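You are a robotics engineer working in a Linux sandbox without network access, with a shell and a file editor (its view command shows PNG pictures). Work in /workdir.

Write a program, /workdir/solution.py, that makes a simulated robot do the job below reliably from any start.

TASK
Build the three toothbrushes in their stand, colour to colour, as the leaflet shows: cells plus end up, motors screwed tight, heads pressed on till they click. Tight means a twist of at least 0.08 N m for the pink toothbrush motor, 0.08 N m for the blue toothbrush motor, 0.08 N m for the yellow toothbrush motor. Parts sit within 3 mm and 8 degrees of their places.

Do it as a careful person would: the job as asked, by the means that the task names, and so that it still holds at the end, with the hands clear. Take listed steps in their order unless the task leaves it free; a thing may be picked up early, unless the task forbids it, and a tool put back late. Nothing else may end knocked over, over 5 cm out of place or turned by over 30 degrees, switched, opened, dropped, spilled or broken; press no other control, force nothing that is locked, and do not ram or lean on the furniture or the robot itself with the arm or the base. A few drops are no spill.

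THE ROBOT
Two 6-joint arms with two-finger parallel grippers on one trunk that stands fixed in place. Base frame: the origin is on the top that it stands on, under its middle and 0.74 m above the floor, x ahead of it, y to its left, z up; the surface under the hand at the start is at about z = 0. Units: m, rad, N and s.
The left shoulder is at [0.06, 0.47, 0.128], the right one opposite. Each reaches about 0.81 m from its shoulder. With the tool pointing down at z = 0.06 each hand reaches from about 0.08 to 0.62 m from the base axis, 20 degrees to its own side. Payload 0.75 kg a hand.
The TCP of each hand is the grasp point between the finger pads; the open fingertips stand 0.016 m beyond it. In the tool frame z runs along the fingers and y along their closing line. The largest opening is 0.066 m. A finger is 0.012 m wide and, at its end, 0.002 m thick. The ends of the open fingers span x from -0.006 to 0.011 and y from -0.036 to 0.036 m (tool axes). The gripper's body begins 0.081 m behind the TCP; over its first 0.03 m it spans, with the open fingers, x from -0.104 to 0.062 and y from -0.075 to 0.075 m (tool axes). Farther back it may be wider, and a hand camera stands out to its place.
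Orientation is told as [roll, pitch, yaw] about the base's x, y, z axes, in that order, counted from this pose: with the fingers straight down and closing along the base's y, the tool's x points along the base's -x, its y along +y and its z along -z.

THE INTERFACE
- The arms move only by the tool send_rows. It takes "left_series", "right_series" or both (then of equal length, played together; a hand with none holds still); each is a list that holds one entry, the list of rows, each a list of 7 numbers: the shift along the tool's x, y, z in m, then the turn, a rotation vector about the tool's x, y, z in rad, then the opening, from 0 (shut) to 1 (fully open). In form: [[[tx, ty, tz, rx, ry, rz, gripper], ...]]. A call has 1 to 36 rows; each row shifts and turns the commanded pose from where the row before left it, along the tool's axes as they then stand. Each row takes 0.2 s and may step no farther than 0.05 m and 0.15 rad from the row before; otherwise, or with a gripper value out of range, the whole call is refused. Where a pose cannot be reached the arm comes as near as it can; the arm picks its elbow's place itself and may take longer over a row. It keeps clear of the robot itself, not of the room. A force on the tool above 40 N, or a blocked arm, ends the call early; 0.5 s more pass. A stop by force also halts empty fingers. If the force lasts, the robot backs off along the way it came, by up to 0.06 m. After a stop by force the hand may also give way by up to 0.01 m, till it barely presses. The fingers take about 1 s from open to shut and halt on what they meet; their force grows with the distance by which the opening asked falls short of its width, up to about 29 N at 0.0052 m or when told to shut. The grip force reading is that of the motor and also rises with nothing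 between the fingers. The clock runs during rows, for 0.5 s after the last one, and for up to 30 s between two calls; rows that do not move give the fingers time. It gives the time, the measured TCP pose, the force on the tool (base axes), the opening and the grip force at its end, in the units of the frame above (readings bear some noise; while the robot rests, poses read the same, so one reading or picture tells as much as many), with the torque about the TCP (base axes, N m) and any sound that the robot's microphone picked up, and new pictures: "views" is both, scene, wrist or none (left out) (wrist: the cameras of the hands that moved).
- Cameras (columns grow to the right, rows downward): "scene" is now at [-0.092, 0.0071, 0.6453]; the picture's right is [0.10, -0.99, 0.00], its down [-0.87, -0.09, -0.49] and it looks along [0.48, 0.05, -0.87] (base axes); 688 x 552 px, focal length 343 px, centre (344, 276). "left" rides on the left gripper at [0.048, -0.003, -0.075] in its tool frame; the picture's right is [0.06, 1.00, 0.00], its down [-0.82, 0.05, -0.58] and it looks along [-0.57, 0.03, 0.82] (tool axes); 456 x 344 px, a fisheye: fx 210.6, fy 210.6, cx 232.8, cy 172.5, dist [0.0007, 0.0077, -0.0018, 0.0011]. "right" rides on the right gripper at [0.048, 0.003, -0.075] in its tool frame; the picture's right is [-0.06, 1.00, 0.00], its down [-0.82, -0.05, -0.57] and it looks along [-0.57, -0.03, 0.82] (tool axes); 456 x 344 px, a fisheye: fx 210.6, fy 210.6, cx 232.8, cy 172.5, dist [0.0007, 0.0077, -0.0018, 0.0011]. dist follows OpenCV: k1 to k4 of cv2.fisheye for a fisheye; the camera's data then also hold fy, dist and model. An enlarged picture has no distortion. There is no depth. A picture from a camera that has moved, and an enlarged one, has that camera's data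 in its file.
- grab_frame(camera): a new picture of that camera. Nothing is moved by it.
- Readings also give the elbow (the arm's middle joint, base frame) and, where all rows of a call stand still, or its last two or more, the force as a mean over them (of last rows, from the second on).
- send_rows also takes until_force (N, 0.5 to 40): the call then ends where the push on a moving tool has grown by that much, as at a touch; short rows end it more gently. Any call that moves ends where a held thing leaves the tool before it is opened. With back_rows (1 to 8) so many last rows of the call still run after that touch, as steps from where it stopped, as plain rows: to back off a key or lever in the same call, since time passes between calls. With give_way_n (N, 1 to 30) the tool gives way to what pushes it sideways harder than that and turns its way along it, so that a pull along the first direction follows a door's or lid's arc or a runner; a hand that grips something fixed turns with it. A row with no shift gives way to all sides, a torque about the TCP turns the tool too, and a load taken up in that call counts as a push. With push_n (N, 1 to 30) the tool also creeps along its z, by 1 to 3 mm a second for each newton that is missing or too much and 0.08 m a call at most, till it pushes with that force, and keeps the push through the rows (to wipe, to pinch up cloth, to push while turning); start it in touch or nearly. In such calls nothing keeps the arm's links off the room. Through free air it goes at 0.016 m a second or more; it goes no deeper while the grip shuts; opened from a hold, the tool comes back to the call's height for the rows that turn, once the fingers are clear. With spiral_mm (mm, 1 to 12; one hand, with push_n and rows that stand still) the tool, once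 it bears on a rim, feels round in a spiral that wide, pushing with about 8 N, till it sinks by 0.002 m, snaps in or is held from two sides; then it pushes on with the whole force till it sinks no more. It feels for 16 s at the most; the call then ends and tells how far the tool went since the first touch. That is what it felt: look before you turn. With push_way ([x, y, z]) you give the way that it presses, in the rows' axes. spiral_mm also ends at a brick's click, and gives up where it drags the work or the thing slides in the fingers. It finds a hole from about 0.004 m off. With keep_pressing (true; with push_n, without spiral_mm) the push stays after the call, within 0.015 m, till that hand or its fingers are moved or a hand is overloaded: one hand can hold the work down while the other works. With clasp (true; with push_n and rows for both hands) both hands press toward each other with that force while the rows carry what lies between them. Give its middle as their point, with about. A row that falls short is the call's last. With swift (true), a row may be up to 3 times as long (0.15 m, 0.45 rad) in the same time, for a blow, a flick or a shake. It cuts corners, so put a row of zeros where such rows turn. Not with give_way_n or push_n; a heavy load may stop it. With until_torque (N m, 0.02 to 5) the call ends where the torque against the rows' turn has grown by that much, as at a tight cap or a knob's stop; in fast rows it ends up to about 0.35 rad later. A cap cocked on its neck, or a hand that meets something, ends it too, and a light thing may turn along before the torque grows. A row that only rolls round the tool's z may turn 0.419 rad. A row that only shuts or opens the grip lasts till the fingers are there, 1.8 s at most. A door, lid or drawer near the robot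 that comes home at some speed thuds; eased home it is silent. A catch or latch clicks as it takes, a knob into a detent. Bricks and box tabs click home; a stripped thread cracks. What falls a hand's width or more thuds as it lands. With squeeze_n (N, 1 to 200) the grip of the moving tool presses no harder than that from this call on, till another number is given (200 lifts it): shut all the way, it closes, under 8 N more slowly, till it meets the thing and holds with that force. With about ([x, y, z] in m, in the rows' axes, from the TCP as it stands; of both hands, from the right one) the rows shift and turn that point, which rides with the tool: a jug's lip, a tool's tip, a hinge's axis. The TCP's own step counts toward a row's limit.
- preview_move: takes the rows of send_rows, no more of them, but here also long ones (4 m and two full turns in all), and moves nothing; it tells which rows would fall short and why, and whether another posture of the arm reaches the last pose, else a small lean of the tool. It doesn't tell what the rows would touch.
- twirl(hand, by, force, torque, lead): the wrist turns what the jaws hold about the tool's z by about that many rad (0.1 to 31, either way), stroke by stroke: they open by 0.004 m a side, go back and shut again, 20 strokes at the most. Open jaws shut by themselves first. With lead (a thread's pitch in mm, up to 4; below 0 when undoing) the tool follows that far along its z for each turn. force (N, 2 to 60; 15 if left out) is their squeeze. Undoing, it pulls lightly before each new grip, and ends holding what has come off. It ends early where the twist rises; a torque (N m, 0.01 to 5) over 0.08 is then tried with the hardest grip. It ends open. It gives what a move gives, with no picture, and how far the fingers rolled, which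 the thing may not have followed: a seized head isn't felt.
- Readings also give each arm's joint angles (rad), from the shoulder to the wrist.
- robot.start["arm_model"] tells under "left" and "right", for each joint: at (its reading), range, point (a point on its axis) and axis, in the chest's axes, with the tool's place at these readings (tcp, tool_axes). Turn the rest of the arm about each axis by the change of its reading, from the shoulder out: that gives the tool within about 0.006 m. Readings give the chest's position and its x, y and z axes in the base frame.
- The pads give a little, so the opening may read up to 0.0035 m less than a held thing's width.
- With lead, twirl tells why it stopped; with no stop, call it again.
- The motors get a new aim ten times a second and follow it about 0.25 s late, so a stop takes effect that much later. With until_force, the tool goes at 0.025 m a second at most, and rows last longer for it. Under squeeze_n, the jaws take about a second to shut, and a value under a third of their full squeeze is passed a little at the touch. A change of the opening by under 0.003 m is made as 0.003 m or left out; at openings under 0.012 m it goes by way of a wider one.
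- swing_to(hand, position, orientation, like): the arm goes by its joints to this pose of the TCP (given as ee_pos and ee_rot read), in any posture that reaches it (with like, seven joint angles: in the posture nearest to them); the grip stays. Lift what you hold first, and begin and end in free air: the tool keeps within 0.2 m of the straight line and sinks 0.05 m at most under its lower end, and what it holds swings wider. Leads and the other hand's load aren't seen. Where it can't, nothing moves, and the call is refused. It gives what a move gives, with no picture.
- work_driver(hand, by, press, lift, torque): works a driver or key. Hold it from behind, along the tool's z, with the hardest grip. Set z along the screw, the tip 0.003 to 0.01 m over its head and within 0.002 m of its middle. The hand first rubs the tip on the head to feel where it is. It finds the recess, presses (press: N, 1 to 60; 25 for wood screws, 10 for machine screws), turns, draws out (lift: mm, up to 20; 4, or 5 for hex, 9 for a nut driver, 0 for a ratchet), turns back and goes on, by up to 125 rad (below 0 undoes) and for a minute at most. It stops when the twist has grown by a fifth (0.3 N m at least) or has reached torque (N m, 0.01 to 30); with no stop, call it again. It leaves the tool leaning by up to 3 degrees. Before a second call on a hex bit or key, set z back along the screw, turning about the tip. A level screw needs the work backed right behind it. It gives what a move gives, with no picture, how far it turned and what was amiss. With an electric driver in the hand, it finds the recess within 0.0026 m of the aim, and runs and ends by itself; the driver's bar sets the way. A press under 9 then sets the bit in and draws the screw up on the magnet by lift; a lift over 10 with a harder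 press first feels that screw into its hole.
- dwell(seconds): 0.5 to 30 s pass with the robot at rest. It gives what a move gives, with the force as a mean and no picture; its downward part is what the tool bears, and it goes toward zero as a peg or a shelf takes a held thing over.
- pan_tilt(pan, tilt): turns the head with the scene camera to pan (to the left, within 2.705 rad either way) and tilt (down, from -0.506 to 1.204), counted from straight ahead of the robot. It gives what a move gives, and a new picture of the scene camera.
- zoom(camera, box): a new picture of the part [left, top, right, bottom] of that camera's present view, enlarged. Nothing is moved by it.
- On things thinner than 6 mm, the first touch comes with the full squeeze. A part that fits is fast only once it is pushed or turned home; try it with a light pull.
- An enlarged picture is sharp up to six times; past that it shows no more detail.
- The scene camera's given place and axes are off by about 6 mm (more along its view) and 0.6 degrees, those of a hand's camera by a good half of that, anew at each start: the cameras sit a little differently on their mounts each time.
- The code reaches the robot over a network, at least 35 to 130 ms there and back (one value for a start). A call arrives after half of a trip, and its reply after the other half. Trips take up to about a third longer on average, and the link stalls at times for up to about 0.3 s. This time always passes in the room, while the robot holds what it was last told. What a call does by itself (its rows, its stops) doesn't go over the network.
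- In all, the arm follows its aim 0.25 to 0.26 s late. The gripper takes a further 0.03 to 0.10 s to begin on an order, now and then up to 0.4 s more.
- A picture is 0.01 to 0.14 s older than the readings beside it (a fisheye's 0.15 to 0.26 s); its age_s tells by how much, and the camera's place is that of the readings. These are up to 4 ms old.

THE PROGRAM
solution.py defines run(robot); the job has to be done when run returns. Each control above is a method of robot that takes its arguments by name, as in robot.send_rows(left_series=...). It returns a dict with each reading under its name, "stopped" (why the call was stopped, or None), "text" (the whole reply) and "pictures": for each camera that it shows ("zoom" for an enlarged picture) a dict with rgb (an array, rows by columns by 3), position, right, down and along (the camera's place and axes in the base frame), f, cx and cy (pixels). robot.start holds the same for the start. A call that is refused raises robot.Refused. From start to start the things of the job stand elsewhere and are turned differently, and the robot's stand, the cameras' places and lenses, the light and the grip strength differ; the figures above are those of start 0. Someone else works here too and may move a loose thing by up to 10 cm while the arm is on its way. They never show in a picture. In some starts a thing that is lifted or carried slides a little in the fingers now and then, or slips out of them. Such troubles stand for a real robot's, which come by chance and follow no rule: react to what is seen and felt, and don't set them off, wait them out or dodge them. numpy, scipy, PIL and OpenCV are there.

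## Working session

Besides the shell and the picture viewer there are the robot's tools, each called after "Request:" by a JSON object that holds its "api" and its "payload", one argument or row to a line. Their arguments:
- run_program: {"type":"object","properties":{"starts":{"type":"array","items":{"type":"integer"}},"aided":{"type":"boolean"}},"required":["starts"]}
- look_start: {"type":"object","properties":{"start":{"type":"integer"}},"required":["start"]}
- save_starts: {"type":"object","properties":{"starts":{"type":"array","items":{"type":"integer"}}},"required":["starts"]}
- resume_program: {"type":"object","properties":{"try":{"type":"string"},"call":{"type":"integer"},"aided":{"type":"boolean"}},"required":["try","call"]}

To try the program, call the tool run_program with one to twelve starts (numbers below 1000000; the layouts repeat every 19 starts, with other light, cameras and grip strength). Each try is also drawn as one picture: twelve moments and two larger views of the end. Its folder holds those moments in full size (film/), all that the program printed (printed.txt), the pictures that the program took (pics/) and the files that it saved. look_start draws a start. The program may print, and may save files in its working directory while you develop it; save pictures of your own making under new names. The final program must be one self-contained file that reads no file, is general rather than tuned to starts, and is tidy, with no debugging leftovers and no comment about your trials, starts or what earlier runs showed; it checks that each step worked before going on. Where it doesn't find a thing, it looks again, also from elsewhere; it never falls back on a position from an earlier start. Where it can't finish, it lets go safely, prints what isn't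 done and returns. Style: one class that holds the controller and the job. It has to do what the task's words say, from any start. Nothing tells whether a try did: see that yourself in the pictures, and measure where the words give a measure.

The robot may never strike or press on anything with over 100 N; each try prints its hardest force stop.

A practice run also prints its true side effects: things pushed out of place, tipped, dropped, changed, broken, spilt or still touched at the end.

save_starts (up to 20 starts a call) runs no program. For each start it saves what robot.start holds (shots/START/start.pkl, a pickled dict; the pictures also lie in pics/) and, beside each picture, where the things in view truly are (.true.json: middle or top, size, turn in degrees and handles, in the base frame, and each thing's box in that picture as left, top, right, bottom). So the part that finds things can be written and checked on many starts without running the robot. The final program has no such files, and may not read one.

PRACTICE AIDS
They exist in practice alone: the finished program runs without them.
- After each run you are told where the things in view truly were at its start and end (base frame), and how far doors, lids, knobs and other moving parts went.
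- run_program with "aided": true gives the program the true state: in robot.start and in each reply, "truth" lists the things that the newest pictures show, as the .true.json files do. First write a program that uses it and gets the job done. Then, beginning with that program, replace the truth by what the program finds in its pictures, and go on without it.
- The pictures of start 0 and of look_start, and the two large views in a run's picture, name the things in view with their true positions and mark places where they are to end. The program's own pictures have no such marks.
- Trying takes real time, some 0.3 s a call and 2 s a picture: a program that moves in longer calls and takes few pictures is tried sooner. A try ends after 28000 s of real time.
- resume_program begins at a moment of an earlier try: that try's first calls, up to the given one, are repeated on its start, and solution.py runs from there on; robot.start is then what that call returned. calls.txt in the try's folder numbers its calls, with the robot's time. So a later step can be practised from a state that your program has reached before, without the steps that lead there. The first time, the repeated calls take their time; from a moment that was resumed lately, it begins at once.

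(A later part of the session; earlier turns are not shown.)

```bash
cd /workdir; cat src/e_plan.py
```

```text
# ---------------------------------------------------------------------------------------------------------------------
# The hand, what it must keep clear of, and the choice of grasps and ways

FULL_OPENING, FINGERTIP, PAD_X = 0.066, 0.0152, 0.0034
SPARE_OPENINGS, ELBOW_ROOM, FOOT_LEEWAY = (0.005, 0.007, 0.009, 0.012, 0.016), 0.09, 0.042
EASY_COST = 2.6
LEANS = np.radians([0] + [side * lean for lean in (12, 24, 36, 47, 58, 72, 90, 105, 120, 135) for side in (1, -1)])


def finger_section(z):
    """The spans of a finger along the tool's x and, counted from half the opening, along its y."""
    back = FINGERTIP - z
    return (-0.0016 - 0.354 * back, 0.0084 + 0.198 * back), (0.099 * back, min(0.0015 + 0.473 * back, 0.040))


def finger_shapes(opening, up_to=-0.081):
    corners = np.vstack([rectangle(*finger_section(z), z) for z in (FINGERTIP, up_to)]) + opening / 2 * Y
    return [solid(corners * [1, side, 1], BLACK) for side in (1, -1)]


def hand_balls(opening):
    """Balls that fill the hand, with a margin that grows away from the fingertips; rows of centre and radius."""
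    balls = []
    for z in (0.0148, 0.011, 0.006, 0.0, -0.008, -0.018, -0.030, -0.045, -0.063):
        (x0, x1), (y0, y1) = finger_section(z)
        radius = (y1 - y0) / 2
        balls += [(x, side * (opening / 2 + y0 + radius), z, radius + 0.06 * (FINGERTIP - z))
                  for x in np.linspace(x0 + 0.7 * radius, x1 - 0.7 * radius, 3) for side in (1, -1)]
    balls += [(x, y, -0.096, 0.021) for x in (-0.027, 0, 0.027) for y in np.linspace(-0.063, 0.063, 6)]
    balls += [(0.050, 0, -0.077, 0.021), (-0.052, 0, -0.120, 0.028), (0, 0, -0.14, 0.045), (0, 0, -0.2, 0.05)]
    balls += [(x, y, z, 0.021) for x, z in ((-0.072, -0.104), (-0.090, -0.098), (-0.088, -0.118)) for y in (-0.01, 0.01)]
    return np.array(balls)


def load_balls(part, held):
    """Balls that fill a part which is held at this pose in the tool frame."""
    balls = [(*apply(held, z * Z), radius) for radius, low, high in part.form.bulk
             for z in np.linspace(low + 0.6 * radius, high - 0.6 * radius, 2 + int((high - low) / radius))]
    return np.array(balls)


def prism(pose, half, corner=0.0):
    """An obstacle: a box whose upright edges are rounded by corner."""
    half = np.asarray(half, float)
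    return Record(back=inverse(pose), half=half, corner=corner, centre=pose[:3, 3], extent=np.abs(pose[:3, :3]) @ half)


def post(pose, radius, low, high):
    return prism(pose @ frame((low + high) / 2 * Z), (radius, radius, (high - low) / 2), radius)


def part_obstacles(form, pose):
    return [post(pose, radius + 0.001, low, high) for radius, low, high in form.bulk]


def fixed_obstacles():
    """The board with the stand and the holders, and the bounds of the workplace: wall, curtain and shelf."""
    obstacles = [prism(frame(), (*BOARD_HALF, BOARD_TOP)), prism(frame(), (0.030, 0.094, STAND_TOP)),
                 prism(frame(), (0.0345, 0.0985, 0.019)), prism(frame(0.5 * X), (0.195, 1, 1)),
                 prism(frame(0.8 * Y), (1, 0.19, 1)), prism(frame((0.5, 0, 0.9)), (0.37, 1, 0.22))]
    for y in HOLDER_Y:
        obstacles += [prism(frame((0.060, y, 0)), (0.015, 0.017, 0.022)), post(frame((-0.030, y, 0)), 0.0115, 0, 0.028),
                      post(frame((0.060, -y, 0)), 0.009, 0, 0.024), post(frame((0, -y, 0)), 0.004, 0, 0.028),
                      post(frame((-0.060, -y, 0)), 0.004, 0, 0.021)]
    return obstacles


def robot_obstacles(arms):
    """The arms' feet, and the camera mast, which leans backwards and behind which no arm is to reach."""
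    bases = [flattened(base_pose(arm, arm.errors)) for arm in arms]
    mast = shifted(bases[0], (bases[1] - bases[0])[:3, 3] / 2)
    feet = [base @ frame(arm.shoulder * [1, 1, 0]) for arm, base in zip(arms, bases)]
    return ([prism(mast @ frame(-0.25 * X), (0.272, 0.022, 0.7), 0.022)]
            + [post(mast, radius, 0, height) for radius, height in ((0.045, 0.035), (0.039, 0.06), (0.032, 0.10))]
            + [post(foot, radius, 0, height) for foot in feet for radius, height in ((0.085, 0.04), (0.055, 0.16))])


def gaps(points, radii, obstacles, most=0.03):
    """How far each ball is from the table and the obstacles, counted up to most."""
    flat, radii = points.reshape(-1, 3), np.broadcast_to(radii, points.shape[:-1]).ravel()
    gap, under = np.minimum(flat[:, 2] - radii, most), flat[:, 2] - radii - most
    for obstacle in obstacles:
        near = np.flatnonzero(under < obstacle.centre[2] + obstacle.extent[2])
        for axis in (1, 0):
            near = near[np.abs(flat[near, axis] - obstacle.centre[axis]) < obstacle.extent[axis] + radii[near] + most]
        if len(near):
            beyond = np.abs(apply(obstacle.back, flat[near])) - obstacle.half
            corner = beyond[:, :2] + obstacle.corner
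            side = norm(np.maximum(corner, 0)) + np.minimum(corner.max(1), 0) - obstacle.corner
            distance = np.hypot(np.maximum(side, 0), np.maximum(beyond[:, 2], 0))
            distance += np.minimum(np.maximum(side, beyond[:, 2]), 0)
            gap[near] = np.minimum(gap[near], distance - radii[near])
    return gap.reshape(points.shape[:-1])


def arm_balls(arm, joints, balls):
    """The centres and radii of the hand's and the forearm's balls in the world, for rows of joint angles."""
    base, parts = base_pose(arm, arm.errors), links(arm, joints)
    hand = balls[:, :3] @ np.swapaxes(parts.tool[:, :3, :3], 1, 2) + parts.tool[:, None, :3, 3]
    forearm = parts.wrist[:, None] + (parts.elbow - parts.wrist)[:, None] * np.linspace(0.2, 1, 5)[:, None]
    return apply(base, np.concatenate([hand, forearm], axis=1)), np.concatenate([balls[:, 3], np.full(5, 0.05)])


def clearance(arm, joints, balls, obstacles):
    return gaps(*arm_balls(arm, joints, balls), obstacles).min(axis=1)


def foot_room(arm, joints):
    """How much nearer to the arm's own foot the gripper's body and the camera on its back may surely come."""
    points = links(arm, joints).tool[..., None, :3, :] @ np.array([(-0.007, 0, -0.114, 1), (-0.11, 0, -0.133, 1)])[..., None]
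    return np.min(norm(points[..., 0] - arm.shoulder + 0.056 * Z) - [0.20, 0.15], axis=-1)


def slack(arm, joints, leeway=0.0):
    """How far, in rad, each posture is from a joint's end, a straight elbow or wrist, the wall behind or the foot."""
    low, high = arm.limits[:, 0] + 0.1, arm.limits[:, 1] - 0.1
    low[2], low[4] = arm.lean + 0.25, 0.25
    inside = np.minimum(joints - low, high - joints).min(axis=-1)
    out = -np.sin(joints[..., 1] + arm.lean) * arm.lengths[0] * np.sin(joints[..., 0])
    return np.minimum(inside, np.minimum(ELBOW_ROOM - out, 2 * (foot_room(arm, joints) + leeway)) / arm.lengths[0])


def straight(start, end, step=0.01):
    """Tool poses along the straight way from start to end, both included."""
    change = offset(end, start)
    count = int(np.ceil(max(norm(change[:3]) / step, norm(change[3:]) / (4 * step), 1)))
    return np.array([nudged(start, change * share) for share in np.linspace(0, 1, count + 1)])


def swing(start, end):
    """Joint angles along the even turn of all joints from start to end, both included."""
    return np.linspace(start, end, 2 + int(np.sum(np.abs(end - start) * [50, 50, 40, 20, 20, 12])))


def raised(arm, joints, height):
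    """Joint angles that lift the tool: straight up as far as the arm allows, then on by the shoulder or the elbow."""
    start = tool_pose(arm, joints)
    way = joints_for(arm, straight(start, shifted(start, height * Z)))
    good = (slack(arm, way[1:]) > min(slack(arm, joints), 0.05) - 0.05) & (np.abs(np.diff(way, axis=0)).max(axis=1) < 0.3)
    if good.all():
        return way
    way = way[:1 + np.argmin(good)]
    turn = -np.eye(6)[1 if way[-1, 1] > 0.1 else 2]
    reached, further = tool_pose(arm, way[-1] + np.outer([0, 0.1], turn))[:, 2, 3] - start[2, 3]
    return np.vstack([way, swing(way[-1], way[-1] + turn * 0.1 * (height - reached) / max(further - reached, 0.02))[1:]])


def rest_joints(arm):
    """A posture high beside the work, out of the other arm's and the scene camera's way."""
    position = arm.shoulder * [1, 1, 0] + rotation(-arm.side * 0.5 * Z) @ [0.26, 0, 0.275]
    return solve_joints(arm, frame(position, rotation(-arm.side * 1.1 * Z) @ rotation(0.1 * Y) @ TOOL_DOWN))


def point_slopes(arm, point):
    """Where this point of the tool frame is, and how it moves with each joint."""
    places = tool_pose(arm, true_joints(arm) + 1e-5 * np.eye(7, 6)) @ [*point, 1]
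    return places[6, :3], (places[:6, :3] - places[6, :3]).T / 1e-5


def foot_slopes(arm):
    return point_slopes(arm, arm.load.pose[:3, 3])


def foot_height(arm):
    return foot_slopes(arm)[0][2]


def hover_joints(arm, pose, height):
    """The posture from which the shoulder alone lowers the held part's foot from this height to the pose."""
    joints = joints_for(arm, pose @ inverse(arm.load.pose)) + np.outer([0, -0.03], np.eye(6)[1])
    low, high = (tool_pose(arm, joints) @ arm.load.pose)[:, 2, 3]
    return joints[0] + (joints[1] - joints[0]) * (height - low) / (high - low)


def least_jog(effects, miss):
    """The turns of one or two joints, which have these effects, that take the miss out with the least scatter."""
    best = Record(cost=np.inf, turns=None)
    for chosen in (list(some) for count in (1, 2) for some in combinations(range(6), count)):
        damped, wanted = np.vstack([effects[:, chosen], 0.03 * np.eye(len(chosen))]), np.pad(miss, (0, len(chosen)))
        angles = np.linalg.lstsq(damped, wanted, rcond=None)[0]
        cost = np.sum((damped @ angles - wanted) ** 2) + 0.3 * np.sum((JOG_SCATTER[chosen] * damped) ** 2)
        if cost < best.cost:
            best = Record(cost=cost, turns=angles @ np.eye(6)[chosen])
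    return best.turns


def way_choices(arm, start, goal):
    """Ways to try: how high to rise from the start, the postures to pass, and from how high to come down to the goal."""
    heights = tool_pose(arm, np.array([start, goal]))[:, 2, 3]
    levels = [heights.min(), *(heights.max() + np.array([0, 0.03, 0.06, 0.10])), *np.arange(heights.max() + 0.15, 0.35, 0.05)]
    for via in ([], [rest_joints(arm)]):
        for level in levels:
            yield max(level - heights[0], 0), via, max(level - heights[1], 0)
    chance = np.random.default_rng(0)
    for count in range(400):
        via = [start + share * (goal - start) + chance.normal([0, -0.2, 0, 0, 0, 0], [0.15, 0.25, 0.3, 0.3, 0.3, 0.6])
               for share in np.sort(chance.random(1 + count % 2))]
        if slack(arm, np.array(via)).min() > 0:
            yield 0.25 * chance.random() ** 2, via, 0.25 * chance.random() ** 2


def find_way(arm, start, goal, balls, obstacles):
    """The legs of the clearest short way between two postures, or None, and how much room that way lacks."""
    ends = clearance(arm, np.array([start, goal]), balls, obstacles)
    best = Record(legs=None, lack=np.inf)
    for count, (rise, via, fall) in enumerate(way_choices(arm, start, goal)):
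        if best.lack < 0.002 + 0.00005 * count:
            break
        up, down = raised(arm, start, rise), raised(arm, goal, fall)
        stops = [up[-1], *via, down[-1]]
        legs = [up, *(swing(a, b) for a, b in zip(stops, stops[1:])), down[::-1]]
        way = np.vstack(legs)
        tools = tool_pose(arm, way)[:, :3, 3]
        gone = np.concatenate([[0], np.cumsum(norm(np.diff(tools, axis=0)) + 0.05 * norm(np.diff(way, axis=0)))])
        wanted = np.minimum(np.minimum(ends[0] + 0.15 * gone, ends[1] + 0.15 * (gone[-1] - gone)), 0.018)
        room = clearance(arm, way, balls, obstacles)
        if foot_room(arm, way).min() < min(foot_room(arm, way[[0, -1]]).min(), 0) - 0.003:
            continue
        if np.max(wanted - room) < best.lack - 0.001 and np.all(room > np.minimum(wanted - 0.003, 0.0005)):
            best = Record(legs=legs, lack=np.max(wanted - room), count=count)
    return best


def vantage(arm, target, distance, heading, obstacles):
    """The posture from which the hand camera, looking as steeply as it can, sees the target past the fingers, or None."""
    choices = np.array([(lean, turn) for lean in np.arange(0.2, -0.9, -0.2) for turn in np.arange(-1.6, 1.7, 0.4)])
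    tools = np.tile(np.eye(4), (len(choices), 1, 1))
    tools[:, :3, :3] = turns(Z, heading + choices[:, 1]) @ turns(Y, choices[:, 0]) @ TOOL_DOWN
    tools[:, :3, 3] = target - tools[:, :3, :3] @ (arm.eye[:3, 3] + distance * rotation(-0.2 * Y) @ Z)
    joints = joints_for(arm, tools)
    costs = 4 * (choices[:, 0] - 0.2) ** 2 + choices[:, 1] ** 2
    usable = (slack(arm, joints) > 0.05) & (clearance(arm, joints, hand_balls(FULL_OPENING), obstacles) > 0.012)
    return joints[usable][np.argmin(costs[usable])] if usable.any() else None


def grasp_pose(height, aside, depth, lean, roll, spin):
    """The tool's pose in the part's frame: unless it is rolled, the pads close across the part's axis at this height."""
    axes = rotation(spin * Z) @ rotation(lean * Y) @ TOOL_DOWN @ rotation(roll * Z)
    return frame(height * Z, axes) @ frame((-PAD_X - aside, 0, -depth))


@cache
def all_grasps(kind):
    """The grasps of a part by way of holding it and by spin, and how far each must draw back to be clear of it."""
    form = FORMS[kind]
    ways = [(0.15 * rank + 0.4 * (aside != 0), width, height, aside, depth, lean, 0)
            for rank, (height, aside, depth, width) in enumerate(form.grips) for lean in LEANS]
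    if kind == 'ring':
        ways += [(0, form.length, form.length / 2, 0, 0.0135, np.pi / 2, roll) for roll in (np.pi / 2, -np.pi / 2)]
    ranks, widths, heights, _, _, leans, _ = np.array(ways).T
    poses = np.array([[grasp_pose(*way[2:], spin) for spin in SPINS] for way in ways])
    askew = 0.6 * np.abs(np.sin(2 * SPINS)) * (kind == 'handle')
    past_bristles = 0.15 * np.outer(np.abs(leans) < 0.5, np.sin(SPINS) ** 2) * (kind == 'head')
    eyes = poses[:, 0] @ [0.048, 0, -0.075, 1]
    blind = ramp(norm(eyes[:, :2]) / np.maximum(eyes[:, 2], 0.01), 0.34, 0.2) * (kind == 'motor')
    return Record(poses=poses, widths=widths, backoffs=np.maximum(0.04, 0.022 + (form.length - heights) * np.cos(leans)),
                  costs=(ranks + blind)[:, None] + askew + past_bristles)


def likeness(poses, pose, turn, shift):
    """1 for the poses that equal the pose, falling towards 0 for those that differ by more than this turn and shift."""
    return np.exp(-np.sum(((poses - pose)[:, :3] / [turn, turn, turn, shift]) ** 2, axis=(1, 2)))


def rate_stations(arm, tools, opening, backoff, lift, obstacles):
    """The cost of working at each of these tool poses, coming along the fingers and going straight up, or reverse."""
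    costs = np.full(len(tools), np.inf)
    chosen = np.flatnonzero((tools[:, 2, 2] < 0.1) & (np.abs(tools[:, 2, 1]) < 0.72))
    ways = np.tile(tools[chosen], (5, 1, 1, 1))
    ways[1:4, :, :3, 3] -= ways[0, :, :3, 2] * backoff[chosen, None] * np.array([0.25, 0.6, 1])[:, None, None]
    ways[4, :, 2, 3] += lift
    joints = joints_for(arm, ways)
    room, near_foot = slack(arm, joints, FOOT_LEEWAY).min(axis=0), foot_room(arm, joints).min(axis=0)
    usable = (room > 0) & (np.ptp(joints, axis=0).max(axis=1) < 0.9)
    for barred, too_near in arm.barred:
        usable &= (near_foot > too_near + 0.003) | (likeness(ways[0], barred, 0.8, 0.08) < 0.3)
    tips, clear = np.full((2, len(chosen)), 0.01)
    for postures in joints:
        gap = gaps(*arm_balls(arm, postures[usable], hand_balls(opening)), obstacles, 0.01)
        tips[usable], clear[usable] = np.minimum(tips[usable], gap[:, :18].min(1)), np.minimum(clear[usable], gap[:, 18:].min(1))
        usable &= (tips > 0) & (clear > -0.002)
    tilt = np.arccos(np.clip(-ways[0, :, 2, 2], -1, 1))
    cost = (0.7 * tilt ** 2 + 2 * ways[0, :, 2, 1] ** 2 + ramp(room, 0.3, 0) ** 2 + 1.5 * ramp(near_foot, 0.005, -FOOT_LEEWAY)
            + 2 * ramp(tips, 0.004, 0) ** 2 + 3 * ramp(clear, 0.01, -0.002) ** 2
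            + 0.03 * joints[0, :, 3] ** 2 + 0.02 * joints[0, :, 5] ** 2)
    for failed in arm.shunned:
        cost += 2 * likeness(ways[0], failed, 0.4, 0.02)
    costs[chosen] = np.where(usable, cost, np.inf)
    return costs


def rate_grasps(arm, part, pose, obstacles, lift=0.03, wanted=True):
    """The cost of each of the part's grasps when it is at this pose; only the wanted ways of holding it are rated."""
    grasps = all_grasps(part.kind)
    costs = np.full(grasps.costs.shape, np.inf)
    for width in set(grasps.widths[np.broadcast_to(wanted, len(costs))]):
        ways = (grasps.widths == width) & wanted
        costs[ways] = rate_stations(arm, (pose @ grasps.poses[ways]).reshape(-1, 4, 4), width + SPARE_OPENINGS[0],
                                    np.repeat(grasps.backoffs[ways], len(SPINS)), lift, obstacles).reshape(-1, len(SPINS))
    return costs + grasps.costs


def roomy_opening(arm, tool, width, obstacles):
    """The widest opening for a thing of this width that the obstacles allow at this pose of the tool."""
    joints = joints_for(arm, straight(tool, tool @ frame(-0.03 * Z)))
    clear = [clearance(arm, joints, hand_balls(width + spare), obstacles).min() for spare in SPARE_OPENINGS]
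    return width + max(spare for spare, gap in zip(SPARE_OPENINGS, clear) if gap > min(clear[0] - 0.0003, 0.003))


def spun(costs):
    """For each spin of the part, the costs of its grasps."""
    return np.array([np.roll(costs, -spin, axis=1) for spin in range(len(SPINS))])


def best_move(arm, part, goal, costs, fits, pocket=None):
    """The cheapest of the moves whose costs are given by spin at the goal, way of holding and spin of the grasp."""
    fits, grasps = list(fits), all_grasps(part.kind)
    spin, way, turn = np.unravel_index(np.argmin(costs[fits]), costs[fits].shape)
    return Record(arm=arm, part=part, cost=costs[fits].min(), grasp=grasps.poses[way, turn], backoff=grasps.backoffs[way],
                  width=grasps.widths[way], goal=goal @ frame(axes=rotation(SPINS[fits[spin]] * Z)), pocket=pocket)


def rate_seating(arm, part, pocket, obstacles):
    """The costs of seating the part, by its spin in the seat, way of holding and spin of the grasp."""
    form = part.form
    return spun(rate_grasps(arm, part, over_pocket(pocket, form.seat), obstacles, form.rim - form.seat + 0.015))


def plan_direct(arms, part, pockets, obstacles):
    """The cheapest move that brings the part straight to one of the pockets, and the least cost of taking it."""
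    moves, least = [], np.inf
    for arm in arms:
        taking = rate_grasps(arm, part, part.pose, obstacles)
        least = min(least, taking.min())
        moves += [best_move(arm, part, over_pocket(pocket, part.form.seat),
                            taking + rate_seating(arm, part, pocket, obstacles), part.form.fits, pocket) for pocket in pockets]
    return min(moves, key=lambda move: move.cost), least


def free_poses(part, obstacles):
    """The upright and the lying poses at which the part may be set down on the board or on the table before it."""
    form = part.form
    spots = lattice([-0.2, -0.16, -0.125, -0.066, 0.062], np.arange(-0.24, 0.25, 0.04))
    sections = np.outer([0, 0.5, 1], form.length * Z)

    def free(pose):
        points = apply(pose, sections)
        beside = np.column_stack([points[:, :2], ground(points) + 0.019])
        return np.ptp(ground(points)) == 0 and min(gaps(beside, 0.0, obstacles).min(),
                                                   gaps(beside + 0.02 * Z, 0.01, obstacles).min()) > 0.0185
    lies = [pose for heading in SPINS[::3] for pose in lying(form, spots[::2], heading)]
    return list(filter(free, standing(spots))), list(filter(free, lies))


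def detour_cost(part):
    """What it costs to set the part down on its way; a head stands badly on its own."""
    return 3.0 if part.kind == 'head' else 1.0


def plan_detour(arms, part, pockets, now, later, limit):
    """The cheapest move under the limit to a free place from which the part can later reach a pocket, or None."""
    fits, best = list(part.form.fits), None
    taking = {arm.name: rate_grasps(arm, part, part.pose, now) for arm in arms}
    seating = {arm.name: np.min([rate_seating(arm, part, pocket, later)[fits].min(axis=0) for pocket in pockets], axis=0)
               for arm in arms}

    def rate(arm, pose, obstacles, other_end, most):
        wanted = other_end[arm.name].min(axis=1) < most
        return spun(rate_grasps(arm, part, pose, obstacles, wanted=wanted)) + other_end[arm.name]
    upright, lies = free_poses(part, now)
    least = min(costs.min() for costs in seating.values())
    for poses, spins in ((upright, range(24)), (lies, [0, 12] if len(fits) < 24 else range(24))):
        for pose in poses:
            extra = detour_cost(part) + norm(pose[:3, 3] - part.pose[:3, 3]) + 0.5 * (poses is lies)
            first = [rate(arm, pose, now, taking, limit - extra - least) for arm in arms]
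            left = limit - extra - min(costs.min() for costs in first)
            if left > least:
                second = np.min([rate(arm, pose, later, seating, left).min(axis=(1, 2)) for arm in arms], axis=0) + extra
                for arm, costs in zip(arms, first):
                    move = best_move(arm, part, pose, costs + second[:, None, None], spins)
                    if move.cost < limit:
                        best, limit = move, move.cost
    return best


def plan_aside(arm, obstacles):
    """The cheapest move that sets the held part down on a free place."""
    part, load = arm.load.part, arm.load
    spins = [frame(axes=rotation(spin * Z)) for spin in SPINS]
    goals = np.array([pose @ spin for poses in free_poses(part, obstacles) for pose in poses for spin in spins])
    costs = rate_stations(arm, goals @ inverse(load.pose), load.width + SPARE_OPENINGS[0], np.full(len(goals), load.backoff),
                          0.03, obstacles) + 3 * norm(goals[:, :2, 3] - tool_pose(arm)[:2, 3])
    return Record(arm=arm, part=part, cost=costs.min(), goal=goals[np.argmin(costs)], pocket=None)
```

```bash
cd /workdir; cat src/f_search.py
```

```text
# ---------------------------------------------------------------------------------------------------------------------
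# Searching: points of known colour are tried at many poses, and the best poses are fitted to the edges

LEAFLET_FACE = frame(axes=rotation((0.47 - np.pi / 2) * Y))
LEAFLET = [mark(apply(LEAFLET_FACE, rectangle((0, 0.297), (-0.21, 0.21), 0)), LEAFLET_FACE[:3, 2], WHITE, WOOD),
           solid(apply(LEAFLET_FACE, block((0, 0.297), (-0.21, 0.21), (-0.004, -0.002), ANY).points), WHITE, WOOD)]


def probes(*groups):
    """Joins groups of (points, colour, weight) into one set of probes; a weight below 0 rules that colour out."""
    return Record(points=np.vstack([points for points, _, _ in groups]),
                  colours=np.concatenate([np.full(len(points), colour) for points, colour, _ in groups]),
                  weights=np.concatenate([np.full(len(points), weight / len(points)) for points, _, weight in groups]))


def board_probes():
    rim = np.vstack([lattice([-1, 1], np.linspace(-0.9, 0.9, 6)), lattice([-0.6, 0, 0.6], [-1, 1])])
    inside, outside = (np.column_stack([rim * (BOARD_HALF + way), np.full(len(rim), 0.01)]) for way in (-0.012, 0.016))
    labels = [([(-0.021, y, STAND_TOP), (-0.030, y, 0.035)], colour, 0.1) for colour, y in POCKET_Y.items()]
    return probes((inside, GREEN, 0.35), (outside, WOOD, 0.35), *labels)


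def leaflet_probes():
    inside = np.vstack([lattice([0.01], np.linspace(-0.2, 0.2, 9), [0]), lattice([0.03, 0.06, 0.09], [-0.2, 0.2], [0])])
    outside = np.vstack([lattice([-0.012], np.linspace(-0.2, 0.2, 9), [0]), lattice([0.01, 0.04], [-0.225, 0.225], [0])])
    return probes((apply(LEAFLET_FACE, inside), WHITE, 0.7), (apply(LEAFLET_FACE, outside), WOOD, 0.3))


def part_probes(part):
    groups = []
    for colour, weight in ((part.colour, 1.0), (WHITE, 0.5)):
        shapes = [shape for shape in part.shapes if shape.colour == colour and shape.planes is not None]
        for shape in shapes:
            corners = lattice([-1, 1], [-1, 1], [-1, 0, 1] if np.ptp(shape.points[:, 2]) > 0.02 else [0])
            points = shape.centre + corners * np.ptp(shape.points, axis=0) * [0.22, 0.22, 0.4]
            groups.append((points, colour, weight / len(shapes)))
    if part.kind == 'ring':
        groups.append((circle(0.017, 0.004, sides=6), part.colour, -1.0))
    return probes(*groups)


def weigh_colours(views):
    """Notes for each view how much each pixel speaks for each colour or, showing board or table, against it."""
    for view in views:
        shares = colour_shares(view.rgb)[1:-1, 1:-1]
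        background = shares[..., GREEN] + shares[..., WOOD]
        shares[..., [GREEN, WOOD]] *= 2
        view.evidence = np.pad(shares - background[..., None], [(1, 1), (1, 1), (0, 0)])
        blank([view], view.covers)


def blank(views, covers):
    """Takes the pixels that show these known things out of the evidence."""
    for view in views:
        columns, rows = (np.arange(1, size, 3) for size in view.size)
        far = view.pose[:3, 3] + 2 * rays(view, lattice(columns, rows))
        mask = covered(view, far, covers).reshape(len(columns), len(rows)).T.astype(np.uint8)
        mask = cv2.resize(mask, view.size.tolist(), interpolation=cv2.INTER_NEAREST)
        view.evidence[cv2.dilate(mask, np.ones((3, 3), np.uint8)) > 0] = 0


def support(views, points, colours):
    """The evidence, summed over the views, that the points have these colours."""
    total = np.zeros(points.shape[:-1])
    for view in views:
        pixels = np.rint(np.clip(project(view, points), 0, view.size - 1)).astype(int)
        total += view.evidence[pixels[..., 1], pixels[..., 0], colours]
    return total


def likeliest(views, probe, poses, count, apart):
    """The poses with the most evidence whose probes lie at least so far apart from each other's on average."""
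    points = probe.points @ np.swapaxes(poses[:, :3, :3], 1, 2) + poses[:, None, :3, 3]
    scores = np.maximum(support(views, points, probe.colours), np.where(probe.weights < 0, 0, -np.inf)) @ probe.weights
    order, chosen = np.argsort(-scores)[:np.sum(scores > max(0.5 * scores.max(initial=0), 0.2))], []
    while len(order) and len(chosen) < count:
        chosen.append(poses[order[0]])
        order = order[norm(points[order] - points[order[0]]).mean(axis=1) > apart]
    return chosen


def flat_poses(xs, ys, yaws):
    places = lattice(xs, ys, yaws)
    poses = np.tile(np.eye(4), (len(places), 1, 1))
    poses[:, :2, 3], poses[:, :3, :3] = places[:, :2], turns(Z, places[:, 2])
    return poses


def shows_board(found):
    return found.share > 0.3 and found.hits * found.share > 13


def find_board(view):
    """The board's pose in the frame in which the view is posed, or None."""
    poses = flat_poses(np.arange(0.10, 0.45, 0.012), np.arange(-0.25, 0.25, 0.012), np.arange(-0.9, 0.91, 0.06))
    spread = np.diag([0.02, 0.02, 0.012, 0.03, 0.03, 0.05]) ** 2
    weigh_colours([view])
    fits = [fit([view], BOARD, pose, spread, (16, 10, 6, 3, 2)) for pose in likeliest([view], board_probes(), poses, 3, 0.02)]
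    return best_fit(fits).pose if fits and shows_board(best_fit(fits)) else None


def find_leaflet(views):
    poses = flat_poses(np.arange(0.10, 0.3, 0.006), np.arange(-0.2, 0.2, 0.008), np.arange(-0.3, 0.31, 0.05))
    spread = np.diag([0.01, 0.01, 0.0005, 0.001, 0.001, 0.03]) ** 2
    for pose in likeliest(views, leaflet_probes(), poses, 1, 0):
        return fit(views, LEAFLET[:1], pose, spread, (8, 4, 2), [(BOARD, np.eye(4))], 8).pose


def coloured_spots(views, colour, spots, heights):
    """Which of the spots have something of this colour over them."""
    points = standing(spots)[:, :3, 3] + np.multiply.outer(heights, Z)[:, None]
    return support(views, points, colour).max(axis=0) > 0.25


def find_clutter(views):
    """Heaps of the parts' colours that are far larger than any part, as circles (middle, radius) that fill them."""
    xs, ys, heaps = np.arange(-0.3, 0.35, 0.005), np.arange(-0.6, 0.6, 0.005), []
    spots = lattice(xs, ys)
    for colour in COLOUR_NAMES:
        mask = coloured_spots(views, colour, spots, [0.025]).reshape(len(xs), len(ys)).astype(np.uint8)
        mask = cv2.morphologyEx(mask, cv2.MORPH_CLOSE, np.ones((3, 3), np.uint8))
        depth = 0.005 * cv2.distanceTransform(np.pad(mask, 1), cv2.DIST_L2, 5)[1:-1, 1:-1].ravel()
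        while depth.max() > 0.032:
            heaps.append((spots[depth.argmax()], depth.max()))
            depth[norm(spots - heaps[-1][0]) < depth.max()] = 0
    return heaps


def resting_poses(part, spots):
    """The poses, standing and lying, that put the part's colour over these spots."""
    form = part.form
    height = next(shape.centre[2] for shape in part.shapes if shape.colour == part.colour)
    spins = [frame(axes=rotation(spin * Z)) for spin in SPINS[:form.symmetry:2]]
    upright = [standing(spots) @ spin for spin in spins]
    flat = [lying(form, spots + (form.length / 2 - height) * np.array([np.cos(heading), np.sin(heading)]), heading)
            for heading in SPINS]
    return np.concatenate(upright), np.concatenate([poses @ spin for poses in flat for spin in spins[::3]])


def pose_spread(part, pose, shift, height, tilt, turn):
    """The covariance of a resting part's pose; it tilts and turns about its middle, and spins only if that shows."""
    axis = pose[:3, 2]
    across, pivot = np.eye(3) - np.outer(axis, axis), lever(-part.form.length / 2 * axis)
    spread = np.diag([shift, shift, height, 0, 0, 0]) ** 2
    spread[3:, 3:] = (across @ np.diag([tilt, tilt, turn]) ** 2 @ across
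                      + np.outer(axis, axis) * (turn if part.form.symmetry > 1 else 1e-4) ** 2)
    return pivot @ spread @ pivot.T


def stack_spread(pose, height, lean):
    """The covariance of the pose of a part in the stand: it leans with its handle, which has some play in its pocket."""
    pivot = lever((pose[2, 3] - 0.038) * Z)
    return pivot @ np.diag([0.0007, 0.0007, height, lean, lean, 0.04]) ** 2 @ pivot.T


def lookalikes(part, pose):
    """Poses that are easily taken for this one, each with its covariance: other spins, or a ring's other attitudes."""
    if part.kind == 'ring':
        spot = apply(pose, part.form.length / 2 * Z)[None, :2]
        starts = [*standing(spot), *(lying(part.form, spot, heading)[0] for heading in SPINS[:12:2])]
        return [(start, pose_spread(part, start, 0.003, 0.0007, 0.02, 0.25)) for start in starts]
    starts = [pose @ frame(axes=rotation(spin * Z)) for spin in SPINS[1:part.form.symmetry]]
    return [(start, pose_spread(part, start, 0.001, 0.0005, 0.01, 0.15)) for start in starts]


def find_candidates(views, part, spots, covers, count):
    """Fits of the part at the likeliest poses over these spots."""
    spots = spots[coloured_spots(views, part.colour, spots, [0.004, 0.012, 0.021, 0.03])]
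    for poses, height, tilt in zip(resting_poses(part, spots), (0.001, 0.003), (0.01, 0.15)):
        for pose in likeliest(views, part_probes(part), poses, count, 0.018):
            found = fit(views, part.shapes, pose, pose_spread(part, pose, 0.005, height, tilt, 0.25), (10, 6, 3, 2), covers, 4)
            yield best_fit([found] + [fit(views, part.shapes, start, spread, (6, 4, 3, 2), covers, 4)
                                      for start, spread in lookalikes(part, found.pose) if found.share > 0.27])


def stem_saturations(view, top, radius, covers):
    """The view's saturation at the visible points of the near side of an upright stem with this top and radius."""
    towards = unit((view.pose[:3, 3] - top) * [1, 1, 0])
    points = np.array([top + rotation(turn * Z) @ towards * (radius + wider) - lower * Z for turn, wider, lower
                       in lattice(np.linspace(-0.6, 0.6, 5), [-0.001, 0, 0.0005], [0.001, 0.0035, 0.006])])
    pixels = project(view, points)
    columns, rows = np.rint(pixels[in_picture(view, pixels) & ~covered(view, points, view.covers + covers)]).astype(int).T
    return cv2.cvtColor(view.rgb, cv2.COLOR_RGB2HSV)[rows, columns, 1]


def best_fit(fits):
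    return max(fits, key=lambda found: found.hits)
```

```bash
cd /workdir; cat src/g_control.py
```

```text
# ---------------------------------------------------------------------------------------------------------------------
# The controller and the job

MOST_STEPS, MOST_TROUBLES = 90, 12


class ToothbrushBuilder:
    """Finds the parts, moves the arms and builds the toothbrushes step by step as the leaflet shows."""

    def __init__(self, robot):
        self.robot = robot
        self.arms = [make_arm(robot.start, name) for name in ('left', 'right')]
        self.gains = {name: white_gains(picture['rgb']) for name, picture in robot.start['pictures'].items()}
        self.parts = [make_part(kind, PURPLE if kind == 'cell' else colour) for kind in FORMS for colour in POCKET_Y]
        self.fixtures = fixed_obstacles()
        self.surroundings, self.covers, self.clicked = [], [], False
        self.note(robot.start)

    # Moving ----------------------------------------------------------------------------------------------------------

    def note(self, reply):
        for arm in self.arms:
            arm.read = solve_joints(arm, tool_reading(reply, arm.name))
            arm.opening = reply[arm.name + '_opening']
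        self.clicked = self.clicked or 'snap' in str(reply.get('heard'))
        return reply

    def known_parts(self, without=()):
        return [part for part in self.parts if part.pose is not None and not any(part is other for other in without)]

    def obstacles(self, without=()):
        """All that the hands must keep clear of: the fixtures, their surroundings, the robot itself and the parts."""
        return (self.fixtures + self.surroundings + robot_obstacles(self.arms)
                + [piece for part in self.known_parts(without) for piece in part_obstacles(part.form, part.pose)])

    def align_aim(self, arm):
        """Gives the arm an absolute aim in free air where it stands, after which its rows can be reckoned exactly."""
        arm.way, arm.trim = np.zeros(6), np.zeros(6)
        arm.aim = arm.read + lead(arm, arm.read)
        tool = links(arm, arm.aim).tool
        self.note(self.robot.swing_to(hand=arm.name, position=tool[:3, 3].tolist(), orientation=Rotation.from_matrix(
            tool[:3, :3] @ TOOL_DOWN).as_euler('xyz').tolist()))

    def send(self, arm, rows):
        reply = self.note(self.robot.send_rows(**{arm.name + '_series': [rows]}))
        if reply['stopped']:
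            arm.aim = arm.read
            raise RuntimeError(f"the {arm.name} arm was stopped: {reply['stopped']}")
        return reply

    def rows_along(self, arm, start, way, pace):
        """Rows that lead the arm evenly from these readings through these true joint angles."""
        way = np.vstack([start, read_joints(arm, way)])
        tools = links(arm, way).tool
        steps = np.array([offset(b, a) for a, b in zip(tools, tools[1:])])
        gone = np.cumsum([0, *np.maximum(norm(steps[:, :3]) / pace, norm(steps[:, 3:]) / min(6 * pace, 0.12)) + 1e-9])
        marks = np.linspace(0, gone[-1], int(np.ceil(gone[-1])) + 1)
        if len(marks) > 3:
            marks = np.concatenate([[0, marks[1] / 3], marks[1:-1], [marks[-1] - marks[1] / 3, marks[-1]]])
        rows, turned = [], start
        for joints in np.column_stack([np.interp(marks[1:], gone, angles) for angles in way.T]):
            moving = np.abs(joints - turned) > 0.0006
            arm.way, turned = np.where(moving, np.sign(joints - turned), arm.way), np.where(moving, joints, turned)
            rows += rows_to(arm, joints + lead(arm, joints) + arm.trim)
        return rows

    def follow(self, arm, legs, pace=0.035, still=0, trim=True):
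        """Moves along the legs, each a sequence of true joint angles; what it then lacks trims its further aims."""
        starts = [arm.read] + [read_joints(arm, leg[-1]) for leg in legs]
        rows = [row for start, leg in zip(starts, legs) for row in self.rows_along(arm, start, leg, pace)]
        rows += [[0.0] * 6 + [arm.grip]] * still
        for first in range(0, len(rows), 36):
            reply = self.send(arm, rows[first:first + 36])
        lag = arm.aim - arm.read - lead(arm, arm.read) - arm.trim
        if trim and np.abs(lag[:3]).max() > 0.04:
            self.trace('SHORT', lag=lag * 1000, q=arm.read)
            self.align_aim(arm)
            raise RuntimeError(f'the {arm.name} arm falls short of its aim')
        if trim:
            arm.trim = np.clip(arm.trim + 0.25 * np.clip(lag, -0.02, 0.02), -0.015, 0.015)
        return reply

    def slide(self, arm, tool, pace=0.015, **options):
        return self.follow(arm, [joints_for(arm, straight(tool_pose(arm), tool)[1:])], pace, **options)

    def jog(self, arm, turns):
        """Turns single joints; the others are relieved of all strain, so that their friction holds them."""
        arm.way = np.sign(turns)
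        self.send(arm, rows_to(arm, arm.read + turns + lead(arm, arm.read) + arm.trim))

    def home_in(self, arm, point, target, weights, within):
        """Jogs a point of the tool frame till its weighted miss of the target is small; tells whether it got there."""
        urge, log = np.zeros(6), []
        for attempt in range(25):
            place, slopes = point_slopes(arm, point)
            miss = weights @ (target - place)
            log.append(norm(miss) * 1000)
            if norm(miss) < within + 0.00003 * attempt:
                self.trace('  homed', log=np.array(log), d=(place - target) * 1000)
                return True
            if norm(target - place) > 0.008:
                break
            turns, before = least_jog(weights @ slopes, miss), arm.read
            urge = np.where(urge * turns > 0, urge, 0)
            self.jog(arm, turns + urge)
            urge = np.where(np.abs(arm.read - before) < 0.0007, np.clip(urge + 0.002 * np.sign(turns), -0.01, 0.01), 0)
        self.trace('  NOT homed', log=np.array(log), d=(place - target) * 1000)
        return False

    def settle(self, arm, tool, within=0.0005):
        """Corrects the fingertips' place, above all along their closing line; tells whether they got there."""
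        return self.home_in(arm, FINGERTIP * Z, apply(tool, FINGERTIP * Z), (tool[:3, :3] * [0.45, 1, 0.45]).T, within)

    def line_up(self, arm, mouth, height, within=0.0004):
        """Brings the held part's foot, at about this height, onto the arc on which the shoulder lowers it to the mouth."""
        foot, slopes = foot_slopes(arm)
        arc = slopes[:, 1] / slopes[2, 1]
        weights = np.diag([1, 1, 1.2]) - np.outer(arc, Z)
        return self.home_in(arm, arm.load.pose[:3, 3], mouth + arc * (height - mouth[2]), weights, within)

    def sink(self, arm, height):
        """Lowers the held part's foot to this height by the shoulder alone."""
        foot, slopes = foot_slopes(arm)
        self.jog(arm, np.eye(6)[1] * (height - foot[2]) / slopes[2, 1])

    def rise(self, arm, height, still=0):
        """Lifts the hand straight up by so much."""
        self.follow(arm, [raised(arm, true_joints(arm), height)], 0.015, still)

    def set_grip(self, arm, opening):
        arm.grip = float(np.clip(opening / FULL_OPENING, 0, 1))
        self.send(arm, [[0.0] * 6 + [arm.grip]])

    def travel(self, arm, goal, still=0):
        """Takes the arm round all obstacles to these true joint angles, with the other one out of its way."""
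        other = next(other for other in self.arms if other is not arm)
        if np.abs(goal - rest_joints(arm)).max() > 0:
            self.park(other)
        balls = hand_balls(max(arm.opening, arm.grip * FULL_OPENING))
        if arm.load:
            balls = np.vstack([balls, load_balls(arm.load.part, arm.load.pose)])
        hand = prism(tool_pose(other) @ frame((-0.02, 0, -0.11)), (0.09, 0.08, 0.13), 0.04)
        way = find_way(arm, true_joints(arm), goal, balls, self.obstacles() + [hand])
        if way.legs is None:
            raise RuntimeError(f'the {arm.name} arm finds no free way')
        legs = [leg for leg in way.legs if np.abs(leg[-1] - leg[0]).max() > 0.002] or [goal[None]]
        self.follow(arm, legs, 0.035 if way.lack < 0.004 else 0.018, still)
        self.trace('travelled', arm=arm.name, lack=way.lack * 1000, n=way.count, d=offset(tool_pose(arm), tool_pose(arm, goal)) * 1000, trim=arm.trim * 1000)

    def may_reach(self, arm, tool, backoff):
        """Whether the robot lets the hand work at this pose; it is asked where the pose lies near the arm's own foot."""
        postures = joints_for(arm, np.array([tool, tool @ frame(-backoff * Z), shifted(tool, 0.03 * Z)]))
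        room = foot_room(arm, postures)
        if room.min() > 0.015:
            return True
        joints = read_joints(arm, postures[np.argmin(room)])
        tools = links(arm, np.linspace(arm.aim, joints + lead(arm, joints), 7)).tool
        rows = [[*offset(inverse(a) @ b, np.eye(4)).tolist(), arm.grip] for a, b in zip(tools, tools[1:])]
        barred = f'row {len(rows)}' in self.robot.preview_move(**{arm.name + '_series': [rows]})['text']
        self.trace('PREVIEW', room=room * 1000, barred=barred)
        arm.barred += [(tool, room.min())] * barred
        return not barred

    def park(self, arm):
        if np.abs(true_joints(arm) - rest_joints(arm)).max() > 0.15:
            self.travel(arm, rest_joints(arm), still=2)

    # Seeing ----------------------------------------------------------------------------------------------------------

    def enlarge(self, camera, view, points, least=45, most=110):
        """An enlarged view of these points of the world, taken from where the view was."""
        pixels = project(view, points)
        half = np.clip(np.ptp(pixels, axis=0).max() / 2 + 12, least, most)
        middle = np.clip((pixels.min(0) + pixels.max(0)) / 2, half, view.size - half)
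        box = [int(value) for value in (*(middle - half), *(middle + half))]
        return make_view(self.robot.zoom(camera=camera, box=box)['pictures']['zoom'], self.gains[camera], view.pose)

    def grab(self, camera):
        picture = self.robot.grab_frame(camera=camera)['pictures'][camera]
        return make_view(picture, self.gains[camera], told_pose(picture))

    def locate_board(self):
        """Finds the board with the scene camera or, failing that, with a hand's; gives the scene camera's views of the work."""
        for camera in ('scene', 'left', 'right'):
            view = self.grab(camera)
            board = find_board(view)
            if board is not None:
                break
        else:
            raise RuntimeError('the board is not found')
        for arm in self.arms:
            if norm(offset(base_pose(arm, arm.errors) @ board, np.eye(4))[:2]) > 0.03:
                arm.base, arm.errors[BASE] = inverse(flattened(board)), 0
                arm.spread[BASE, BASE] += np.diag(ERROR_SPREAD[BASE] ** 2) * (arm.sighted is not None)
        if camera != 'scene':
            return []
        view.pose = inverse(board) @ view.pose
        views = [self.enlarge('scene', view, rectangle((-0.17, 0.17), (y - 0.12, y + 0.12), 0.03), most=150)
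                 for y in (-0.24, 0.03, 0.30)]
        found = fit(views, BOARD, np.eye(4), np.diag([0.003] * 3 + [0.01] * 3) ** 2, (8, 4, 3, 2), spacing=7)
        self.trace('scene', hits=found.hits, share=found.share, d=offset(found.pose, np.eye(4)) * 1000)
        for view in views:
            view.pose = inverse(found.pose) @ view.pose
        return views

    def snap(self, arm, *details):
        """Takes the hand camera's picture and an enlarged one of each detail, a set of points of the world."""
        view = self.grab(arm.name)
        view.pose = camera_pose(arm, arm.errors)
        return [view] + [self.enlarge(arm.name, view, points) for points in details]

    def pose_views(self, arm, views):
        hand = [(finger_shapes(arm.opening), tool_pose(arm))]
        for view in views:
            view.pose, view.covers = camera_pose(arm, arm.errors), hand

    def part_covers(self, without=()):
        return [(part.shapes, part.pose) for part in self.known_parts(without)]

    def look(self, arm, *details):
        """Takes pictures with the hand camera and corrects the arm's errors by where the board shows in them."""
        forget_local_errors(arm)
        views = self.snap(arm, *details)
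        self.pose_views(arm, views)
        expected = views[0].pose
        slopes = error_slopes(arm, lambda errors: expected @ inverse(camera_pose(arm, errors)))
        covers = self.part_covers() + ([(arm.load.part.shapes, tool_pose(arm) @ arm.load.pose)] if arm.load else [])
        for _ in range(2):
            spread = slopes @ arm.spread @ slopes.T
            reaches = (24, 16, 10, 6, 3) if np.trace(spread[:3, :3]) > 0.005 ** 2 else (8, 5, 3)
            spread = 4 * spread + np.diag([0.001] * 3 + [0.004] * 3) ** 2
            board = fit(views[:1], BOARD, np.eye(4), spread, reaches, covers)
            board = fit(views, BOARD, board.pose, spread, (8, 5, 3, 2), covers, 7)
            self.trace('look', arm=arm.name, hits=board.hits, share=board.share, d=offset(board.pose, np.eye(4)) * 1000, n=board.expected)
            if shows_board(board):
                learn_errors(arm, slopes, offset(board.pose, np.eye(4)), board.information / 2)
                self.pose_views(arm, views)
            if board.expected < 120 or board.share > 0.2:
                return views
            arm.spread[BASE, BASE] += np.diag(ERROR_SPREAD[BASE] ** 2)
        raise RuntimeError('the board is not where it was')

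    def calibrate_eye(self, arm):
        """Finds where the hand camera sits by the outlines of the fingertips."""
        tips = apply(tool_pose(arm), [(0.02, 0.034, FINGERTIP), (-0.01, -0.034, 0)])
        view = self.snap(arm, tips)[1]
        view.pose = expected = eye_pose(arm, arm.errors)
        shapes = finger_shapes(arm.opening, -0.014)
        for shape in shapes:
            near_tip = shape.ends[:, :, 2].max(axis=1) > 0
            shape.ends, shape.faces = shape.ends[near_tip], shape.faces[near_tip]
        slopes = error_slopes(arm, lambda errors: expected @ inverse(eye_pose(arm, errors)))
        found = fit([view], shapes, np.eye(4), slopes @ arm.spread @ slopes.T, (40, 24, 12, 6, 3, 2))
        self.trace('eye', arm=arm.name, hits=found.hits, share=found.share, d=offset(found.pose, np.eye(4)) * 1000)
        if found.share > 0.4:
            information = np.linalg.inv(np.linalg.inv(found.information + np.eye(6)) + np.eye(6) * 0.0003 ** 2)
            learn_errors(arm, slopes, offset(found.pose, np.eye(4)), information)
        return found.share > 0.4

    def measure_load(self, arm, view):
        """Finds how the held part sits between the fingers; tells whether it was seen there."""
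        tool, part = tool_pose(arm), arm.load.part
        start = tool @ arm.load.pose
        pivot = lever(start[:3, 3] - apply(tool, (PAD_X, 0, FINGERTIP - 0.004))) @ np.kron(np.eye(2), tool[:3, :3])
        for loose, reaches in ((1, (24, 16, 10, 6, 4, 3, 2)), (4, (64, 48, 32, 20, 12, 6, 4, 3, 2))):
            spread = pivot @ np.diag([0.002 * loose, 0.0003, 0.002 * loose, 0.03, 0.08 * loose, 0.03]) ** 2 @ pivot.T
            spread[3:, 3:] += np.outer(start[:3, 2], start[:3, 2]) * 0.1 ** 2 * (part.form.symmetry > 1)
            found = fit([view], part.shapes, start, spread, reaches, [(BOARD, np.eye(4))] + self.part_covers(), 4, 0.5)
            self.trace('load', part=part.name, hits=found.hits, share=found.share, views=[view], shapes=part.shapes,
                       pose=found.pose, d=offset(inverse(tool) @ found.pose, arm.load.pose) * 1000, true=part)
            if found.share > 0.45 and found.hits > 30:
                arm.load.pose = inverse(tool) @ found.pose
                return True
        return False

    def stack(self, pocket):
        return [part for part in self.parts if part.pocket == pocket]

    def measure_stack(self, view, pocket):
        """Fits all that is in this pocket as one thing; gives its handle's pose, as expected if it is not made out."""
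        stack = self.stack(pocket)
        shapes, start = [moved(shape, over_handle(part)) for part in stack for shape in part.shapes], stack[0].pose
        found = fit_near(view, shapes, start, stack_spread(start, 0.0005, 0.004), (12, 8, 5, 3, 2),
                         [(BOARD, np.eye(4))] + self.part_covers(stack), 0.5)
        self.trace('stack', top=stack[-1].name, hits=found.hits, share=found.share, views=[view], shapes=shapes, pose=found.pose,
                   at=apply(found.pose @ over_handle(stack[-1]), stack[-1].form.length * Z) * 1000, axis=found.pose[:2, 2] * 1000)
        return found.pose if found.share > 0.3 and found.hits > 15 else start

    def refit(self, part, view, spread, least):
        """Fits a part again near where it is thought to be; tells whether it was seen there."""
        covers, loose = [(BOARD, np.eye(4))] + self.part_covers([part]), part.pocket is None
        found = best_fit([fit_near(view, part.shapes, part.pose, spread, (*wide, 12, 6, 4, 3, 2), covers, 0.3 if loose else 0.5)
                          for wide in ((), (20,), (48, 32, 20))])
        found = best_fit([found] + [fit_near(view, part.shapes, start, spread, (8, 5, 3, 2), covers, 0.3)
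                                    for start, spread in lookalikes(part, found.pose) if loose])
        self.trace('refit', part=part.name, hits=found.hits, share=found.share, views=[view], shapes=part.shapes, pose=found.pose,
                   d=offset(found.pose, part.pose) * 1000, true=part)
        if found.share > least and found.hits > 15:
            part.pose = found.pose
        return part.pose is found.pose

    def hand_views(self, arm, y):
        """Enlarged views from above of the strip of the work that runs across the board at this y."""
        joints = vantage(arm, np.array([0, y, 0]), 0.35, -arm.side * np.pi / 2, self.obstacles())
        if joints is None:
            return []
        self.travel(arm, joints, still=2)
        return self.look(arm, *(rectangle((x - 0.09, x + 0.09), (y - 0.1, y + 0.1), 0.02) for x in (-0.09, 0.09)))[1:]

    def find_surroundings(self, views):
        """Finds the leaflet and any heap on the table, and takes them out of the evidence."""
        leaflet = find_leaflet(views)
        covers = [] if leaflet is None else [(LEAFLET, leaflet)]
        self.surroundings = [prism(pose @ LEAFLET_FACE @ frame((0.149, 0, -0.04)), (0.149, 0.21, 0.04)) for _, pose in covers]
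        blank(views, covers + [(BOARD[:2], np.eye(4))])
        for middle, radius in find_clutter(views):
            self.surroundings.append(post(frame([*middle, 0]), radius - 0.008, 0, radius))
            covers.append(([lathe([(radius, 0), (radius, 0.3 * radius), (0.5 * radius, 0.8 * radius)], ANY)], frame([*middle, 0])))
            self.trace('clutter', at=middle * 1000, r=radius * 1000)
        self.covers = covers + [(BOARD, np.eye(4))]

    def find_parts(self, views, wanted, spots):
        """Searches the views for the wanted parts over these spots; the best fits that do not overlap are taken."""
        for part in wanted:
            part.pose = None
        blank(views, self.covers[:-1] + [(BOARD[:2], np.eye(4))] + self.part_covers())
        for least, count in ((0.55, 2), (0.5, 2), (0.42, 4), (0.32, 6)):
            missing = [part for part in wanted if part.pose is None and (least < 0.55 or part.kind != 'ring')]
            hiding = self.covers + self.part_covers()
            fits = [(name, found) for name, part in {part.name: part for part in missing}.items()
                    for found in find_candidates(views, part, spots, hiding, count + (part.kind == 'cell'))]
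            taken = []
            for name, found in sorted(fits, key=lambda pair: -pair[1].share ** 3 * pair[1].hits):
                part = next((part for part in missing if part.name == name and part.pose is None), None)
                self.trace('cand', name=name, hits=found.hits, share=found.share, at=found.pose[:3, 3] * 1000, axis=found.pose[:3, 2])
                if part and found.share > least and found.hits > 15 and not self.overlaps(part, found.pose):
                    part.pose = found.pose
                    taken.append((part.shapes, part.pose))
                    self.trace('FOUND', name=name, hits=found.hits, share=found.share, least=least)
            blank(views, taken)

    def overlaps(self, part, pose):
        """Whether the part's axis would run through another part, the stand or, unless it is upright, a holder."""
        others = [piece for other in self.known_parts() for piece in part_obstacles(other.form, other.pose)]
        axis = apply(pose, np.outer([0.2, 0.5, 0.8], part.form.length * Z))
        return gaps(axis, 0.0, others + self.fixtures[1:2 if pose[2, 2] > 0.9 else None]).min() < 0.0005

    def survey(self):
        """Looks the work over from the scene camera and from both hands, and finds all loose parts anew."""
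        for arm in self.arms:
            self.set_grip(arm, FULL_OPENING)
            self.park(arm)
        views, wanted = self.locate_board(), [part for part in self.parts if part.pocket is None]
        for strips in (((0.29, 0.11), (-0.24, -0.07)), ((0.40, 0.19, 0.02), (-0.33, -0.15))):
            for arm, places in zip(self.arms, strips):
                self.look(arm)
                for y in places:
                    views += self.hand_views(arm, y)
                self.park(arm)
            weigh_colours(views)
            self.find_surroundings(views)
            self.find_parts(views, wanted, lattice(np.arange(-0.3, 0.3, 0.004), np.arange(-0.5, 0.52, 0.004)))
            if all(part.pose is not None for part in wanted):
                break
```

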